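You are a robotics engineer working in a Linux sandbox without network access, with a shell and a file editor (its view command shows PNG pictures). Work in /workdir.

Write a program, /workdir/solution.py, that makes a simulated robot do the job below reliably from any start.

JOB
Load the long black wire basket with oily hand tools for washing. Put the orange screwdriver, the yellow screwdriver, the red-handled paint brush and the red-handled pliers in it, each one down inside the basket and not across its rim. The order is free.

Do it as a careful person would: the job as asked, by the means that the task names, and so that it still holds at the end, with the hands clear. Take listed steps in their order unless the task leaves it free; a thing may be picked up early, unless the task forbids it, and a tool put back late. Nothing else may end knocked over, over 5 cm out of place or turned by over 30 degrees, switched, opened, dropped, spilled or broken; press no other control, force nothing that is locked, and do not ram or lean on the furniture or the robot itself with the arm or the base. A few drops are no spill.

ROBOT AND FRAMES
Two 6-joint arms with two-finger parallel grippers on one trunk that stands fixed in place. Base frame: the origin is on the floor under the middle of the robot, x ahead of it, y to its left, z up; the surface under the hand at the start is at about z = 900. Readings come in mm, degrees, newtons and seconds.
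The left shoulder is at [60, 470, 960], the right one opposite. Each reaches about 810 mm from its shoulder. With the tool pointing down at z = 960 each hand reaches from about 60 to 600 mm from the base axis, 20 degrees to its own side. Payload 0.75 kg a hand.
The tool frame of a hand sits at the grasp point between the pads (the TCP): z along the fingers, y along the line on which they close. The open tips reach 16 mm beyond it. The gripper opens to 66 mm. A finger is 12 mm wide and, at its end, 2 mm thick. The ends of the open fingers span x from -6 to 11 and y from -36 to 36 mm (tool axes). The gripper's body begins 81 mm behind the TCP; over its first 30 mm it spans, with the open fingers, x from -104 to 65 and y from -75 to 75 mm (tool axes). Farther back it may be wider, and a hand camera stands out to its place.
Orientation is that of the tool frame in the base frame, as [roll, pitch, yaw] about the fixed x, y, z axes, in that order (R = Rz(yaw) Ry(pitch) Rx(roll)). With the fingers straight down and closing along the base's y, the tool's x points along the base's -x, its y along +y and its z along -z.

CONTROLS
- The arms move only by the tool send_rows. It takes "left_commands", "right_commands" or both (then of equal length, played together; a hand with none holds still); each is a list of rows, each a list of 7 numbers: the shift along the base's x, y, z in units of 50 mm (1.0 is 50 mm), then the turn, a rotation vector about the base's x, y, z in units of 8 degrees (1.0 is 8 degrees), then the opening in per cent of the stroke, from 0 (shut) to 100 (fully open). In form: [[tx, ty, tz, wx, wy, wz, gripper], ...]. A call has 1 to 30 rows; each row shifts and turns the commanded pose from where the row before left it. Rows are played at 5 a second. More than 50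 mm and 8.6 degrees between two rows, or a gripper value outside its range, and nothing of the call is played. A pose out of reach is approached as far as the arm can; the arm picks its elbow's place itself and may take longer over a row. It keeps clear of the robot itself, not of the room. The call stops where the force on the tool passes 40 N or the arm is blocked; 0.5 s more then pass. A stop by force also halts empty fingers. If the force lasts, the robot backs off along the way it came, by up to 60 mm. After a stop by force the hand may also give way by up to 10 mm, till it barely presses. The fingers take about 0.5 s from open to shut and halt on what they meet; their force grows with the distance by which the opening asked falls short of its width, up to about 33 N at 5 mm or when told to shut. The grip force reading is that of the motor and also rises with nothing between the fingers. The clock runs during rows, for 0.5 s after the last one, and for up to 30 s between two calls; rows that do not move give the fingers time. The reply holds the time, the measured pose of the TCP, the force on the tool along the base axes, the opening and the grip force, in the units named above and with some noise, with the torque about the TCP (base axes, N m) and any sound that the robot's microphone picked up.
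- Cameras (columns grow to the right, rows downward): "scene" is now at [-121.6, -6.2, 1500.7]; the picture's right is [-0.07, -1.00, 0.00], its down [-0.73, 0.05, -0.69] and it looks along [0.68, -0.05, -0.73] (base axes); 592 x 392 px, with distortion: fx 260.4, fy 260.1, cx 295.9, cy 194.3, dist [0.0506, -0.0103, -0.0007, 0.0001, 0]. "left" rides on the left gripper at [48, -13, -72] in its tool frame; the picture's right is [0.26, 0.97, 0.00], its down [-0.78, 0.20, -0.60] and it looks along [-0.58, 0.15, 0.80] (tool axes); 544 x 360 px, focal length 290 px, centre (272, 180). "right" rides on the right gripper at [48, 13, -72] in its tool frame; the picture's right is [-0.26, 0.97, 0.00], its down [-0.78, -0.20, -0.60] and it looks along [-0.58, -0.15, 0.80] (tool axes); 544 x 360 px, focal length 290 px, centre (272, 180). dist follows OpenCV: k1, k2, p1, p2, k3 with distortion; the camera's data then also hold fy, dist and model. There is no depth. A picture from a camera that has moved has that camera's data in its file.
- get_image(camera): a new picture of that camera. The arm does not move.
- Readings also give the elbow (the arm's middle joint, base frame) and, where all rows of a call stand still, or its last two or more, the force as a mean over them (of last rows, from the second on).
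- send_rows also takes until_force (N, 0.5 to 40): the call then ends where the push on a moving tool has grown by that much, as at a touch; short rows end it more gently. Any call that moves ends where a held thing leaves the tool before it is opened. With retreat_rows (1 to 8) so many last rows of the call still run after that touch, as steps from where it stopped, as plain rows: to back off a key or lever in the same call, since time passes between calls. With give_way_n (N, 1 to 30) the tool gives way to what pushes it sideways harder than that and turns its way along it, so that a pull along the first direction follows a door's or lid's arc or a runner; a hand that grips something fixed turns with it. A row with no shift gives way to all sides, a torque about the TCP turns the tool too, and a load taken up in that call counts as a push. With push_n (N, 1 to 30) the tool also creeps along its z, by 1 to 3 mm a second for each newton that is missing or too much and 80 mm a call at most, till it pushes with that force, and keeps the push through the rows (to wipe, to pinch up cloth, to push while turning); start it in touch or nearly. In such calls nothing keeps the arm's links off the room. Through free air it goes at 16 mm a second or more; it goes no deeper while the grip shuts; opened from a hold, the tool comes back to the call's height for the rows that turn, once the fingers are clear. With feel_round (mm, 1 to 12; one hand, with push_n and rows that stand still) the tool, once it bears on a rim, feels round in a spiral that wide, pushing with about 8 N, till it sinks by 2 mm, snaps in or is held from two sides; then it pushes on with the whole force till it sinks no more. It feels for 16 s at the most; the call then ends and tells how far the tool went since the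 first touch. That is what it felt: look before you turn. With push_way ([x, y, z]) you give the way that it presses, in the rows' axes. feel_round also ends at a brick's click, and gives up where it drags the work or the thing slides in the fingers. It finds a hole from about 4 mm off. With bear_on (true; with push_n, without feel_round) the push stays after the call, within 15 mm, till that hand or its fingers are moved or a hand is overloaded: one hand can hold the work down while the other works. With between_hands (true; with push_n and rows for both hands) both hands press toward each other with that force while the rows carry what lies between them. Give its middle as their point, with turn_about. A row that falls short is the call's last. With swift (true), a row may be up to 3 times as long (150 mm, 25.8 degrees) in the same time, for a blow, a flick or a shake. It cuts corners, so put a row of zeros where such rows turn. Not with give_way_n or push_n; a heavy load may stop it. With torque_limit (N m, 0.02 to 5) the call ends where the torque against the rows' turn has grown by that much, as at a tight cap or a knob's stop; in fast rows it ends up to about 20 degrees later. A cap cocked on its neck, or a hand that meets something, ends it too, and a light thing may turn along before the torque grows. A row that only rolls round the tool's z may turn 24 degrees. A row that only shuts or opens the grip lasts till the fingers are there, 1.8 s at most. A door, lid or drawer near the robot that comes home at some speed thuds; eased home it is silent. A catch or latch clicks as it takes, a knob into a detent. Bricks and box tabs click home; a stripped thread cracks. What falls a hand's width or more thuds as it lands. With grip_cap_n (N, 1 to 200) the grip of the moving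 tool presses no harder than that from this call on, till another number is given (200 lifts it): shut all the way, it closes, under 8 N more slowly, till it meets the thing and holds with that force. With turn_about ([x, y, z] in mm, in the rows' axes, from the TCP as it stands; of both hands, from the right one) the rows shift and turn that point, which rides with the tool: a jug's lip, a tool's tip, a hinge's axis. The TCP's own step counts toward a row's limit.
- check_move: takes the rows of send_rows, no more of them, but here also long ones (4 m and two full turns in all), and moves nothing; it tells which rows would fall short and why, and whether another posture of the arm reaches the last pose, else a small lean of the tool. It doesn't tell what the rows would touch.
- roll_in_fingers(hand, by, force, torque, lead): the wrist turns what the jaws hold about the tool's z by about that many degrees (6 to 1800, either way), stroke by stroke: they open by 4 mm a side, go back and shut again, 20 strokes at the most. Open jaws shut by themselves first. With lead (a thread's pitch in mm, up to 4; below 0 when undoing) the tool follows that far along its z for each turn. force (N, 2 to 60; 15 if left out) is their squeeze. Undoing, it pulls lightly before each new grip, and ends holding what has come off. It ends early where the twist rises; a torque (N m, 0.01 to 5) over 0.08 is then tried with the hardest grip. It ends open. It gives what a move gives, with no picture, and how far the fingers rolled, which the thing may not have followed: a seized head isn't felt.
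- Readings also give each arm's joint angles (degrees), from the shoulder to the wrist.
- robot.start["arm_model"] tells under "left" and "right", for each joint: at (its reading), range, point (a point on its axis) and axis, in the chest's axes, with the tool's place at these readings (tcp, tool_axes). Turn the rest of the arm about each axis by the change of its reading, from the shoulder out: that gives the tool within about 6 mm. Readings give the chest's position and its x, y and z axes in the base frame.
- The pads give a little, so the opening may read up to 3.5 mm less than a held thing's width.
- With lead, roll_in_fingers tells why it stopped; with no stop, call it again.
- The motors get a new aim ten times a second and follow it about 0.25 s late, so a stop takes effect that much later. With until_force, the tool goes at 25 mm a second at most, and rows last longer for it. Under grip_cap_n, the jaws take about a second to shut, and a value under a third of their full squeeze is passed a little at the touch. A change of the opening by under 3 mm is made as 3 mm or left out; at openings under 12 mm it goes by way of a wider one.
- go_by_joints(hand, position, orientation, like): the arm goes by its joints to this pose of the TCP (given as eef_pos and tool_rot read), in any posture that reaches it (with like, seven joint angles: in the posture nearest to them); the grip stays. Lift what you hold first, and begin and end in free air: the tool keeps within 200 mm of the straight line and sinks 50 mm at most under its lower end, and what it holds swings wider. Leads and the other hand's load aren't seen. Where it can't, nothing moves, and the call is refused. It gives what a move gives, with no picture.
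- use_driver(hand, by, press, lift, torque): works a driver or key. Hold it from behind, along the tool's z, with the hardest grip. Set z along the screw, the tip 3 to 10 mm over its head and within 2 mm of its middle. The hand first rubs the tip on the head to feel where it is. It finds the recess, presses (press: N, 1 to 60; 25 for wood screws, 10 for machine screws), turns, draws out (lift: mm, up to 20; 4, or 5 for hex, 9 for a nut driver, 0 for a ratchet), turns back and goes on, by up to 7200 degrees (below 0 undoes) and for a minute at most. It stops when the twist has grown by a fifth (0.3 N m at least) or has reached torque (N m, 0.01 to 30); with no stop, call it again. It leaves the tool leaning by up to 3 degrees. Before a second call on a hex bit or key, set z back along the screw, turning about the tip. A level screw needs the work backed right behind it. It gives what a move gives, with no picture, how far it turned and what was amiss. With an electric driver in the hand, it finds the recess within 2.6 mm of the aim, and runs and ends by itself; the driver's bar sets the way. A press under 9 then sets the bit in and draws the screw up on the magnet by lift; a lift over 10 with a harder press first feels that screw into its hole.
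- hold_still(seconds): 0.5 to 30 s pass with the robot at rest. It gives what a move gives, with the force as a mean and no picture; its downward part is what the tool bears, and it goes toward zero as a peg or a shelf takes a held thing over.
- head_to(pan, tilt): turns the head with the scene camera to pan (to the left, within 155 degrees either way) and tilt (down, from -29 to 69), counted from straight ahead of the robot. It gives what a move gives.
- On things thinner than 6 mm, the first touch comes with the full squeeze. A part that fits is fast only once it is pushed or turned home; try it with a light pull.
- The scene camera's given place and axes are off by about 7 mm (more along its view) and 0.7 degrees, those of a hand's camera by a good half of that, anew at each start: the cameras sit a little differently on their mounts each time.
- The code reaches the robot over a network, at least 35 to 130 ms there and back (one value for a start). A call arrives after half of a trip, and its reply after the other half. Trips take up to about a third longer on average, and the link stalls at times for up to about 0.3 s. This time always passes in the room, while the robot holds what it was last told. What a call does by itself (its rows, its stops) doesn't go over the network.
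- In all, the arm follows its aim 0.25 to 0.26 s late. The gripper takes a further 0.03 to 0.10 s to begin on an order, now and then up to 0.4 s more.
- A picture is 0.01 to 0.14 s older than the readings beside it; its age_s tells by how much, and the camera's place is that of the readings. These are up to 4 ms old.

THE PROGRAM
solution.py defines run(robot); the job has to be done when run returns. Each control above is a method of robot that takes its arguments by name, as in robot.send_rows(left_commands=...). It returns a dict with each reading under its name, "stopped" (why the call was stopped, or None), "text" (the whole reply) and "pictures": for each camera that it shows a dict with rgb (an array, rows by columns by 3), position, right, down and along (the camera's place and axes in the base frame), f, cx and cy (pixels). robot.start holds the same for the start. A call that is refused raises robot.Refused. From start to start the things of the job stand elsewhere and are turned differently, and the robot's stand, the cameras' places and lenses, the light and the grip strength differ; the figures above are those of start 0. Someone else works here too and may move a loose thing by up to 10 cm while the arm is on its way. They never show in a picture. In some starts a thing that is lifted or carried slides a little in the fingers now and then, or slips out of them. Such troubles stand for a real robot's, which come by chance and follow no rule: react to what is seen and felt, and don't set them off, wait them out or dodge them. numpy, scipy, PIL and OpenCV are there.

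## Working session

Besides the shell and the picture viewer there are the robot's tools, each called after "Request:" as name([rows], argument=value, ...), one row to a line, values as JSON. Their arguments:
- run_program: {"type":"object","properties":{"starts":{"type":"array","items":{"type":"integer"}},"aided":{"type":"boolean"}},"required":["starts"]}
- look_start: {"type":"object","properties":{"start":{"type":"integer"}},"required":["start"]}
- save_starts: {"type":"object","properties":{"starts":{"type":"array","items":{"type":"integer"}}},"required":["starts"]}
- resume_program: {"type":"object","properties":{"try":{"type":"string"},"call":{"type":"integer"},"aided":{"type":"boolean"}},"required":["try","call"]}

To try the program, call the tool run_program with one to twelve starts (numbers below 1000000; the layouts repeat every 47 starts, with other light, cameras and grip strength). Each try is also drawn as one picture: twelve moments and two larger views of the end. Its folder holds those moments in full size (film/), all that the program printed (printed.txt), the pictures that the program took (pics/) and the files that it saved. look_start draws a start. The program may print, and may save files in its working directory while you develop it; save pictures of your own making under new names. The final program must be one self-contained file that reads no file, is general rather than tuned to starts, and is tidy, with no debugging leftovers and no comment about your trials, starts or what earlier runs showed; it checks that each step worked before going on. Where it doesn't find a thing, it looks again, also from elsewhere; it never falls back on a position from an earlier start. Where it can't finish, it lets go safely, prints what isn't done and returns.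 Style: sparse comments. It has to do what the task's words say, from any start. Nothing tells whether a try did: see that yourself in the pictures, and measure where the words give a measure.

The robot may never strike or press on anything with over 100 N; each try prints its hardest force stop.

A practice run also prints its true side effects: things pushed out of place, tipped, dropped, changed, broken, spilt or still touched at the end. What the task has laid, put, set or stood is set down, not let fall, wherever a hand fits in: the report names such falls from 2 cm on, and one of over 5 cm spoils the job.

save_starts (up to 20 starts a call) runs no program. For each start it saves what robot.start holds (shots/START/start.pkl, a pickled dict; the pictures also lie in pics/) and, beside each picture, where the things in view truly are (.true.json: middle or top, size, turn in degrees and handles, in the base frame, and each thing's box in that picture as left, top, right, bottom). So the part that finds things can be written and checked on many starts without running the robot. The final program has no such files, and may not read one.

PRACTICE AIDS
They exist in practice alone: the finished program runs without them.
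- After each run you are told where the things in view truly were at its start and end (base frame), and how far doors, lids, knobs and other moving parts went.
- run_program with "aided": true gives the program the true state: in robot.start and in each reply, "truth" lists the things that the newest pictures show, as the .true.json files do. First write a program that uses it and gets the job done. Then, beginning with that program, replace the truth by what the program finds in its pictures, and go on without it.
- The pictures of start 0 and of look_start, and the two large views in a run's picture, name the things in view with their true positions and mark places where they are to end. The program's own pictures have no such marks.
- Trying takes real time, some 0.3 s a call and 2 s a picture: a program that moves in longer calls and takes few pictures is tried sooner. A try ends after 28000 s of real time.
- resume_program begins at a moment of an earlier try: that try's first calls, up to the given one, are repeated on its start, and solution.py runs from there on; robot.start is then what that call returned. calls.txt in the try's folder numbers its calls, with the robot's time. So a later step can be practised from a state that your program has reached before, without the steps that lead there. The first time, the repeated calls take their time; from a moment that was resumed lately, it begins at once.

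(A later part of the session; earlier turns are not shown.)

```bash
cd /workdir && cat src/70_job.py
```

```text
# ---------------------------------------------------------------- the job

AREA = np.array([215, -720]), np.array([850, 600])
SAG = np.array([0, 0, -4., 0, 0, 0])
HAND_ERROR = np.array([7, 8, 5, 3.5, 3.5, 4.5])  # how far a hand may be from where it reads: shift and turn
ATTEMPTS = 7


class Job:
    def __init__(self, robot):
        self.robot = robot
        self.arms = {hand: Arm(robot, hand) for hand in SIDE}
        self.cameras = {hand: HandCamera(arm) for hand, arm in self.arms.items()}
        self.clutter = Clutter()
        self.basket = self.scene = self.detail = self.contents = None
        self.offset = np.zeros(3)  # of places in the scene picture from the same places as the hands find them
        self.errors = {}  # of each hand over the basket: shift and turn from where it reads to where it is
        self.mirages = []  # leads from the scene picture where a hand's camera found nothing
        self.stock = {}  # area of each tool's colour inside the basket when that tool was lifted
        self.lifted, self.inside = set(), set()

    def prepare(self):
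        self.park()
        view = self.survey()
        for pan, tilt in ((0, 52), (20, 47), (-20, 47), (0, 45)):
            if self.basket.score > .25:
                break
            self.robot.head_to(pan=pan, tilt=tilt)
            self.basket = None
            view = self.survey()
        if self.basket.score <= .25:
            raise Trouble('the basket was not found')
        for hand in sorted(SIDE, key=lambda hand: -SIDE[hand] * self.basket.centre[1]):
            self.inspect([hand])
            self.share_offset()
        view = view.shifted(-self.offset)
        known = [self.basket.corners(10)] + [s.points(tool) for tool in TOOLS if (s := self.on_bench(view, tool))]
        for picture in (view, *(camera.first for camera in self.cameras.values())):
            self.clutter.carve(picture, known)

    def park(self, but=None):
        for hand, arm in self.arms.items():
            if hand != but:
                arm.back_out()
                arm.park()

    # Looking

    def survey(self):
        """Takes a scene picture and updates the basket's place."""
        view = View(self.robot.get_image(camera='scene')['pictures']['scene']).shifted(-self.offset)
        for arm in self.arms.values():
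            for part in arm.parts():
                view.cover(view.free, part, 0)
        detail = cv2.GaussianBlur(view.light, (0, 0), .8) - cv2.GaussianBlur(view.light, (0, 0), 2.5)
        if self.basket is None or likeness(view, detail, self.detail, self.basket) < .8:
            self.basket = find_basket(view, self.basket)
        self.detail = np.where(view.free > .5, detail, 0 if self.detail is None else self.detail)
        return view

    def look_at(self, points, hands=SIDE):
        _, pose, hand = max(((*plan_look(self.cameras[hand], points, self.basket), hand) for hand in hands), key=lambda option: option[0])
        if pose is None:
            raise Trouble('no hand can get a view')
        self.park(but=hand)
        self.arms[hand].set_opening(66)
        self.arms[hand].swing(*pose)
        return hand, self.cameras[hand].look()

    def inspect(self, hands=SIDE):
        """Looks down into the basket. A hand's first look shows its own error, later ones how the basket has shifted."""
        basket = self.basket
        hand, view = self.look_at(np.vstack([basket.grid(FLOOR + 15, 3, 9, -15), basket.grid(RIM, 2, 9)]), hands)
        doubt = 1 if self.errors else 2
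        error = self.errors.get(hand, SAG)
        fix, wires = fit_to_basket(view, basket, error, HAND_ERROR * [doubt, doubt, 1, 1, 1, 1], 16 + 16 * doubt)
        if (wires[:4] > 30).sum() >= 3:
            change = .6 * (fix - self.errors.setdefault(hand, fix))
            self.basket = replace(basket, centre=basket.centre - change[:3] * [1, 1, 0], yaw=basket.yaw - change[5])
            error = fix - change * [1, 1, 0, 0, 0, 1]
        view = view.shifted(error[:3], error[3:], view.hand[0])
        floor = self.basket.grid(FLOOR + 20, 40, 130, 6)
        cell = 4 * (HALF_WIDTH + 6) * (HALF_LENGTH + 6) / len(floor)
        self.contents = {tool: cell * view.sample(view.paint(tool, floor.mean(0)), floor).sum() for tool in TOOLS}
        return view

    def share_offset(self):
        """Takes the error that the hands have in common as the scene camera's."""
        if self.errors:
            common = np.mean(list(self.errors.values()), 0) * [1, 1, 0, 0, 0, 0]
            self.errors = {hand: error - common for hand, error in self.errors.items()}
            self.offset += common[:3]
            self.basket = replace(self.basket, centre=self.basket.centre - common[:3])

    def on_bench(self, view, tool, low=AREA[0], high=AREA[1]):
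        """The tool as it lies outside the basket, unless the other tool of its colour fits that place better."""
        view = view.without(self.basket.corners(-4))
        for _ in range(4):
            seen = find_tool(view, tool, low, high)
            if seen is None or seen.match < .2 or seen.score < .15:
                return None
            middle = seen.middle(tool)[:2]
            if view.hand is None and any(length(middle - place) < 30 for kind, place in self.mirages if kind is tool):
                view = view.without(seen.points(tool), 7)
                continue
            rivals = [(other, find_tool(view, other, middle - 130, middle + 130)) for other in TOOLS if other is not tool and other.hues == tool.hues]
            better = [(other, s) for other, s in rivals if s and s.score > seen.score and length(s.middle(other)[:2] - middle) < 75]
            if not better:
                return seen
            view = view.without(better[0][1].points(better[0][0]), 7)
        return None

    def or_standing(self, view, tool, lying, near, margin):
        """The lying sighting, unless a screwdriver that has been dropped fits better standing on its butt."""
        if tool in self.lifted & {ORANGE, YELLOW}:
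            seen = find_standing(view, tool, near)
            if seen.match > .5 and seen.seen > .3 and (lying is None or seen.score > lying.score - lying.fill + margin):
                return seen
        return lying

    def on_rim(self, view, tool):
        reach = np.array([HALF_WIDTH + 90, HALF_LENGTH + 60])
        seen = find_tool(view, tool, self.basket.centre[:2] - reach, self.basket.centre[:2] + reach, level=RIM + 3)
        return seen if seen and seen.match > .6 and seen.seen > .3 and seen.fill > .3 else None

    def search(self, tool):
        """Looks over the bench with the hands' cameras."""
        x, y, _ = self.basket.centre
        for middle in np.array([[x + 130, y], [x - 130, y], [x - 80, y - 330], [x + 130, y - 400], [x - 30, y + 350]]):
            _, view = self.look_at(np.array([[*(middle + d), BENCH] for d in itertools.product((-70, 0, 70), range(-180, 181, 60))]))
            seen = self.on_bench(view, tool, middle - 260, middle + 260)
            if seen and seen.clear:
                return seen
        return None

    def sight(self, hold, lead, reach, yaws=range(0, 360, 6)):
        view = self.cameras[hold.hand].look()
        low, high = lead.point[:2] - reach, lead.point[:2] + reach
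        seen = best_of(find_tool(view, form, low, high, yaws, lead.level, lead) for form in hold.tool.forms(hold.grip))
        seen = self.or_standing(view, hold.tool, seen, lead.point, -.05 if lead.upright else .2)
        if seen and seen.upright and lead.upright:
            seen.axes = lead.axes
        return seen if seen and seen.clear else None

    # Taking a tool

    def approach(self, tool, lead, failed):
        """Brings a hand over the tool, and plans anew as long as things turn out to lie elsewhere."""
        for _ in range(5):
            basket = self.basket
            if lead.upright:
                lead = facing_a_hand(tool, lead, basket, self.clutter)
            hold = plan_pick(tool, lead, basket, self.clutter, failed)
            if hold is None:
                raise Trouble('it is out of reach')
            arm = self.arms[hold.hand]
            self.park(but=hold.hand)
            arm.set_opening(66)
            arm.swing(*hold.above(lead, 165))
            self.survey()
            seen = self.sight(hold, lead, 170)
            if seen is None:
                failed.append(hold)
                self.mirages.append((tool, lead.middle(tool)[:2]))
                raise Trouble('it was not seen from above')
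            offset = seen.middle(tool) - lead.middle(tool)
            if length(offset) < 35 and length(turn_between(seen.axes, lead.axes)) < 22 and self.basket is basket:
                return hold, seen
            lead = replace(seen, point=seen.point - offset * (length(offset) < 35))
        raise Trouble('it was seen in a new place each time')

    def follow_down(self, hold, last, slack):
        """Sights the tool again; a shift along the line of sight alone is the picture's doubt about its height."""
        arm = self.arms[hold.hand]
        seen = self.sight(hold, last, 30, last.yaw + np.arange(-12, 13, 4))
        if seen:
            was, now = (hold.pose(s)[0] - arm.p - arm.R @ self.cameras[hold.hand].place for s in (last, seen))
            if min(length(now - was), length(now * was[2] / now[2] - was)) < slack:
                return seen
        raise Trouble('it is no longer under the hand')

    def grasp(self, hold, seen):
        arm = self.arms[hold.hand]
        arm.set_opening(hold.width + hold.tool.slack)
        for height, slack in ((85, 32), (45, 18), (22, 14)):
            arm.way_out = hold.above(seen, 165)
            arm.move(*hold.above(seen, height), step=20 if height > 50 else 10, within=1.5)
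            seen = self.follow_down(hold, seen, slack)
        if seen.level > BENCH or seen.upright:
            arm.move(*hold.pose(seen), step=6, within=1.)
        else:
            p, R = hold.above(seen, 12)
            arm.move(p, R, step=6, within=1.)
            arm.way_out = hold.lifted((p, R), 150)
            arm.touch_down(p, R, p[2] - 12)
            if all(arm.p[2] - hold.pose(s)[0][2] > 5.5 for s in (seen, self.follow_down(hold, seen, 22))):
                raise Trouble('a finger has not come down to the bench')
            if abs(hold.axes[2, 1]) > .05:
                arm.set_opening(hold.width + RELEASE)
                arm.touch_down(arm.p, R, arm.p[2] - 6 * abs(hold.axes[2, 1]))
            elif hold.tool.height > 15:
                arm.move(*hold.lifted(arm.pose, 4))
        start = arm.pose
        arm.set_opening(0)
        arm.set_opening(0)
        if abs(arm.opening - hold.width + 1) > 8:
            raise Trouble(f'the fingers shut to {arm.opening:.0f} mm')
        arm.load, hold.width = hold.load(), max(hold.width, arm.opening + 1)
        self.lifted.add(hold.tool)
        arm.glide([hold.lifted(start, h) for h in (4, 10, 18, 28, 40, 55, 73, 93, 115, 137, 159) if hold.firm or h < 20])
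        arm.way_out = None
        return seen

    def check_hold(self, hold):
        """A picture with the held tool blanked out, and the hold as it is now."""
        arm, forms = self.arms[hold.hand], hold.tool.forms(hold.grip)
        view = self.cameras[hold.hand].look(empty=False)
        p, R = view.hand
        axes = R @ hold.axes.T
        seen = best_of(find_in_hand(view, form, (p - axes @ hold.place, axes), hold.grip[2]) for form in forms)
        if not arm.holding or seen.match < .33:
            raise Trouble('it is not in the fingers as it was taken')
        for shell in itertools.chain(*(form.shells for form in forms)):
            view.cover(view.free, seen.point + shell @ seen.axes.T, 0, 5)
        now = replace(hold, place=(p - seen.point) @ seen.axes, axes=seen.axes.T @ R)
        if now.like(hold):
            return view, hold
        arm.load = now.load()
        return view, now

    # Putting it down

    def descend(self, hold, drop):
        """Lowers the tool into the basket; tells whether basket and hold have stayed as they were, and gives the hold."""
        arm, basket = self.arms[hold.hand], self.basket
        (top, R), (bottom, _) = drop.hover, drop.release
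        aim = lambda share: (top + (bottom - top) * share - fix[:3], rotation(-fix[3:]) @ R)
        fix = prior = self.errors.get(hold.hand, SAG) * [1, 1, 1, 0, 0, 1]
        for share in (0, .45, 1):
            self.survey()
            view, now = self.check_hold(hold)
            if now is not hold or self.basket is not basket:
                return False, now
            found, wires = fit_to_basket(view, basket, prior, HAND_ERROR * .7, 16)
            if wires[:2].min() > 40 and length(found[:3] - prior[:3]) < 15:
                fix = found
            arm.way_out = aim(0)
            arm.move(*aim(share), step=12, within=1.5)
        self.survey()
        return self.basket is basket, hold

    def put_in(self, hold):
        arm = self.arms[hold.hand]
        _, hold = self.check_hold(hold)
        blocked = False
        for _ in range(5):
            drop = plan_drop(hold, self.basket)
            if drop is None or drop.cost > 380:
                raise Trouble('the basket is out of reach with this hold')
            arm.swing(*drop.hover)
            try:
                there, hold = self.descend(hold, drop)
            except Blocked:
                if blocked:
                    raise
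                there, blocked = False, True
            if there:
                return self.release(hold)
            arm.back_out()
        raise Trouble('it could not be brought into the basket')

    def release(self, hold):
        """Lets go and draws back; shutting the fingers then shows whether the tool has stayed on one of them."""
        arm = self.arms[hold.hand]
        low, high = arm.pose, arm.way_out
        arm.let_go(hold.width + RELEASE)
        for wider in (2, 3):
            arm.move(*high, step=15)
            arm.set_opening(0)
            arm.set_opening(0)
            if arm.opening < 3.5:
                break
            arm.move(*low, step=12)
            arm.let_go(hold.width + wider * RELEASE)
        arm.back_out()
        arm.let_go(66)

    def set_down(self, hold, origin):
        """Lays the held tool where it is easier to take; with a weak hold it stays just over the bench on the way."""
        arm = self.arms[hold.hand]
        arm.back_out()
        others = [s.points(tool) for tool in TOOLS if tool not in self.inside | {hold.tool} and (s := self.on_bench(self.scene, tool))]
        bare = self.scene.without(self.basket.corners(20), 3)
        for shell in hold.tool.shells:
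            bare.cover(bare.free, origin.point + shell @ origin.axes.T, 0, 5)
        origin = Sighting(np.r_[origin.point[:2], BENCH + hold.tool.height], rot_z(origin.yaw))
        flat = hold.pose(plan_relay(hold, origin, self.basket, self.clutter, others + [litter(bare)], bench_edge(self.scene)))
        p, R = hold.lifted(flat, BENCH + 20 - arm.lowest(*flat))
        above = hold.lifted((p, R), 150)
        if hold.firm:
            arm.swing(*above)
        arm.way_out = above
        arm.move(p, R, step=12, within=2.)
        arm.touch_down(p, R, flat[0][2])
        arm.let_go(hold.width + hold.tool.slack)

    # The whole of it

    def locate(self, tool):
        """Where the tool lies; None if it is down in the basket."""
        self.park()
        self.scene = self.survey()
        lead = self.on_bench(self.scene, tool)
        lead = lead and self.or_standing(self.scene.without(self.basket.corners(-4)), tool, lead, lead.middle(tool), .05)
        if lead is None or (tool in self.lifted and not (lead.plain or lead.upright)):
            across = self.on_rim(self.inspect(), tool)
            if across:
                return across
            if tool in self.lifted and self.contents[tool] > 1.1 * self.stock[tool] + .15 * tool.area:
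                return None
        lead = lead or self.search(tool)
        if lead is None and not (tool in self.lifted and self.contents[tool] > .15 * tool.area):
            self.mirages.clear()
            raise Trouble('it was not found')
        return lead

    def carry(self, tool, lead, failed):
        hold, seen = self.approach(tool, lead, failed)
        arm = self.arms[hold.hand]
        try:
            seen = self.grasp(hold, seen)
            if hold.firm:
                self.put_in(hold)
            else:
                self.set_down(hold, seen)
        except Trouble:
            failed.append(hold)
            if arm.holding and hold.firm:
                self.set_down(hold, seen)
            raise
        finally:
            if arm.grip == 0:
                arm.let_go(max(arm.opening, hold.width) + RELEASE)

    def load(self, tool):
        self.stock[tool] = self.contents[tool]
        failed = []
        for attempt in range(ATTEMPTS + 1):
            try:
                lead = self.locate(tool)
                if lead is None:
                    self.inside.add(tool)
                    return
                if attempt < ATTEMPTS:
                    self.carry(tool, lead, failed)
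            except Trouble as error:
                print(f'{tool.name}: {error}')

    def review(self):
        """Strikes off any tool that is seen outside the basket or across its rim after all."""
        above = self.inspect()
        self.park()
        scene = self.survey()
        for tool in TOOLS:
            seen = self.on_bench(scene, tool)
            if (seen and seen.plain) or self.on_rim(above, tool):
                self.inside.discard(tool)


def run(robot):
    job = Job(robot)
    try:
        job.prepare()
        for _ in range(2):
            left = [tool for tool in TOOLS if tool not in job.inside]
            for tool in left:
                job.load(tool)
            if left:
                job.review()
    except (Trouble, robot.Refused) as trouble:
        print(f'Stopped: {trouble}')
    missing = [tool.name for tool in TOOLS if tool not in job.inside]
    print('Not in the basket: ' + ', '.join(missing) if missing else 'All four tools are in the basket.')
```

```bash
cd /workdir && cat dev/t_plan.py | head -40; timeout 550 python3 dev/t_plan.py 'range(0,36,3)' 2>&1 | tail -60
```

```text
exec(open('/workdir/dev/t_clutter.py').read().replace("__name__=='__main__'","0"))
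def describe(h):
    G=h.axes; tilt=-np.degrees(np.arcsin(G[2,0]/np.hypot(G[2,0],G[2,2]))); lean=np.degrees(np.arcsin(G[2,1]/1))
    return '%s t%3.0f l%3.0f %s'%(h.hand[0],tilt,lean,('+' if G[0,0]>0 else '-')+' g%d'%h.tool.grips.index(h.grip)+('' if h.firm else ' WEAK'))
def describe_drop(h,d,b):
    if d is None: return 'NONE'
    p,R=d.release; A=R@h.axes.T; o=p-A@h.place; L=b.axes.T@A
    balls=b.local(o+h.tool.balls@A.T)
    return 'c%3.0f z%4.0f com%4.0f low%4.0f pit%3.0f rol%3.0f m%2.0f s%3.0f'%(d.cost,p[2],o[2]+h.tool.balance*A[2,0],(balls[:,2]-h.tool.radii).min(),-np.degrees(np.arcsin(A[2,0])),np.degrees(np.arctan2(A[2,1],A[2,2])),46-(abs(balls[:,0])+h.tool.radii).max(),max(stretch(h.hand,*d.hover),stretch(h.hand,*d.release)))
if __name__=='__main__':
  for s in eval(sys.argv[1]):
    T,b,S,C=world(s)
    for t in TOOLS:
        if len(sys.argv)>2 and t.name[:2] not in sys.argv[2:]: continue
        t0=time.time(); h=plan_pick(t,S[t],b,C); dt=time.time()-t0
        if h is None: print(s,t.name,'NO PICK'); continue
        print('%2d'%s,t.name[:3],describe(h),'pc%3.0f s%3.0f'%(pick_cost(h,S[t],b,C),stretch(h.hand,*h.above(S[t],0))),'|',describe_drop(h,plan_drop(h,b),b),'%.1fs'%dt,flush=True)
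 0 ora r t-33 l  0 + g0 pc 13 s439 | c124 z1004 com1003 low 923 pit 30 rol -0 m27 s570 4.8s
 0 pai l t 22 l  2 + g0 pc265 s414 | c191 z1059 com1033 low 961 pit 40 rol -0 m20 s572 3.5s
 0 yel r t-22 l -7 + g0 pc 34 s355 | c114 z1005 com 993 low 926 pit 30 rol-20 m20 s563 4.5s
 0 pli r t -0 l  0 + g0 pc  0 s559 | c216 z1072 com1049 low 983 pit-10 rol-60 m16 s491 2.2s
 3 ora r t-33 l  0 + g0 pc 25 s374 | c123 z1004 com1003 low 923 pit 30 rol -0 m27 s568 3.0s
 3 pai l t-22 l  0 - g0 pc189 s403 | c202 z1053 com1031 low 957 pit 40 rol-10 m20 s583 5.8s
 3 yel r t-33 l  0 + g0 pc 13 s374 | c117 z1004 com 996 low 928 pit 30 rol -0 m33 s564 5.9s
 3 pli r t-22 l  0 + g0 pc  6 s532 | c158 z1051 com1016 low 949 pit 40 rol-60 m16 s529 2.5s
 6 ora r t 11 l  0 + g0 pc  1 s534 | c179 z1026 com1028 low 958 pit-40 rol-10 m20 s574 5.4s
 6 pai l t-33 l  0 - g0 pc227 s434 | c232 z1062 com1048 low1000 pit 20 rol-30 m20 s571 4.6s
 6 yel r t-33 l  7 + g0 pc 63 s368 | c141 z1011 com1001 low 954 pit 20 rol-10 m20 s556 1.3s
 6 pli r t 22 l  0 + g0 pc  6 s550 | c224 z1053 com1072 low 964 pit-40 rol 60 m16 s563 2.7s
 9 ora r t 22 l  0 - g0 pc  6 s397 | c131 z1007 com1005 low 925 pit 30 rol  0 m27 s572 3.0s
 9 pai l t 11 l  0 + g0 pc  1 s377 | c223 z1070 com1045 low 966 pit 40 rol-30 m23 s584 4.4s
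 9 yel r t 22 l  0 - g0 pc  6 s347 | c124 z1007 com 998 low 931 pit 30 rol  0 m33 s568 2.7s
 9 pli r t 22 l  0 + g0 pc 26 s498 | c222 z1053 com1072 low 964 pit-40 rol 60 m16 s546 2.5s
12 ora r t 11 l  0 + g0 pc  1 s560 | c171 z1026 com1028 low 958 pit-40 rol-10 m20 s563 5.5s
12 pai l t -0 l  0 - g0 pc  0 s333 | c174 z1054 com1032 low 953 pit 40 rol-30 m23 s567 5.7s
12 yel r t-11 l  0 - g0 pc  1 s341 | c168 z1036 com1031 low 944 pit 40 rol 10 m20 s560 5.5s
12 pli r t 33 l  0 + g3 WEAK pc402 s571 | c153 z1058 com1030 low 922 pit-40 rol 60 m16 s540 0.9s
15 ora r t 11 l-30 + g0 pc 71 s490 | c177 z1041 com1031 low 960 pit-40 rol-50 m20 s568 2.0s
15 pai l t -0 l  0 - g0 pc 14 s425 | c181 z1054 com1032 low 953 pit 40 rol-30 m23 s573 5.0s
15 yel r t 22 l  0 - g0 pc  6 s392 | c168 z1030 com1023 low 956 pit 30 rol-30 m20 s566 5.6s
15 pli r t-11 l  0 + g0 pc  1 s536 | c197 z1065 com1032 low 979 pit 30 rol-60 m16 s565 2.2s
18 ora l t-33 l  0 + g0 pc 13 s427 | c205 z1060 com1058 low 956 pit 40 rol 60 m29 s562 4.9s
18 pai l t -0 l  0 + g0 pc  0 s409 | c185 z1063 com1038 low 957 pit 40 rol-40 m26 s563 6.3s
18 yel r t-33 l  0 + g0 pc 17 s498 | c202 z1021 com1016 low 992 pit 10 rol-30 m20 s582 5.0s
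18 pli r t 22 l  0 + g0 pc  6 s561 | c283 z1057 com1075 low 992 pit-20 rol 60 m16 s577 2.8s
21 ora r t-33 l  0 + g0 pc 13 s389 | c132 z1004 com1003 low 923 pit 30 rol -0 m27 s577 4.9s
21 pai l t 22 l  0 + g0 pc193 s402 | c196 z1059 com1033 low 961 pit 40 rol  0 m20 s576 5.8s
21 yel r t-33 l  0 + g0 pc 13 s273 | c122 z1004 com 996 low 928 pit 30 rol -0 m33 s572 5.5s
21 pli r t-33 l  0 - g0 pc 94 s528 | c208 z1073 com1061 low 953 pit-40 rol-60 m16 s547 1.6s
24 ora r t-33 l  0 + g0 pc 13 s464 | c178 z1026 com1025 low 969 pit 20 rol-20 m20 s566 3.4s
24 pai l t -0 l  0 - g0 pc  1 s408 | c181 z1054 com1032 low 953 pit 40 rol-30 m23 s573 5.3s
24 yel r t 22 l  0 - g0 pc  6 s350 | c168 z1030 com1023 low 956 pit 30 rol-30 m20 s566 5.7s
24 pli r t 22 l  0 - g0 pc  6 s524 | c171 z1048 com1017 low 964 pit 30 rol-60 m16 s567 2.3s
27 ora r t 22 l-15 + g0 pc 34 s541 | c178 z1038 com1033 low 962 pit-40 rol-40 m20 s564 3.9s
27 pai l t -0 l  0 - g0 pc  0 s429 | c178 z1054 com1032 low 953 pit 40 rol-30 m23 s569 3.9s
27 yel r t-33 l  0 + g0 pc 13 s322 | c141 z1017 com1008 low 941 pit 30 rol-20 m20 s567 4.8s
27 pli r t -0 l  0 + g0 pc  0 s562 | c216 z1072 com1049 low 983 pit-10 rol-60 m16 s523 2.1s
30 ora r t -0 l  0 - g0 pc  0 s499 | c156 z1028 com1028 low 926 pit 40 rol  0 m27 s572 4.7s
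30 pai l t-33 l  0 + g0 pc 13 s318 | c177 z1041 com1023 low 971 pit 20 rol 40 m20 s566 5.9s
30 yel r t 22 l  7 - g0 pc 34 s359 | c113 z1004 com 993 low 926 pit 30 rol-20 m20 s558 4.5s
30 pli r t-22 l  0 + g0 pc 10 s509 | c158 z1051 com1016 low 949 pit 40 rol-60 m16 s542 2.6s
33 ora r t 11 l 15 + g0 pc 30 s491 | c162 z1027 com1023 low 953 pit-40 rol 10 m20 s564 5.3s
33 pai l t 11 l  0 + g0 pc  1 s369 | c152 z1043 com1016 low 944 pit 40 rol  0 m20 s566 3.5s
33 yel r t 22 l  0 + g0 pc  6 s301 | c163 z1017 com1016 low 964 pit-40 rol-10 m20 s569 1.4s
33 pli r t-11 l  0 + g0 pc 13 s575 | c197 z1065 com1032 low 979 pit 30 rol-60 m16 s546 3.1s
```

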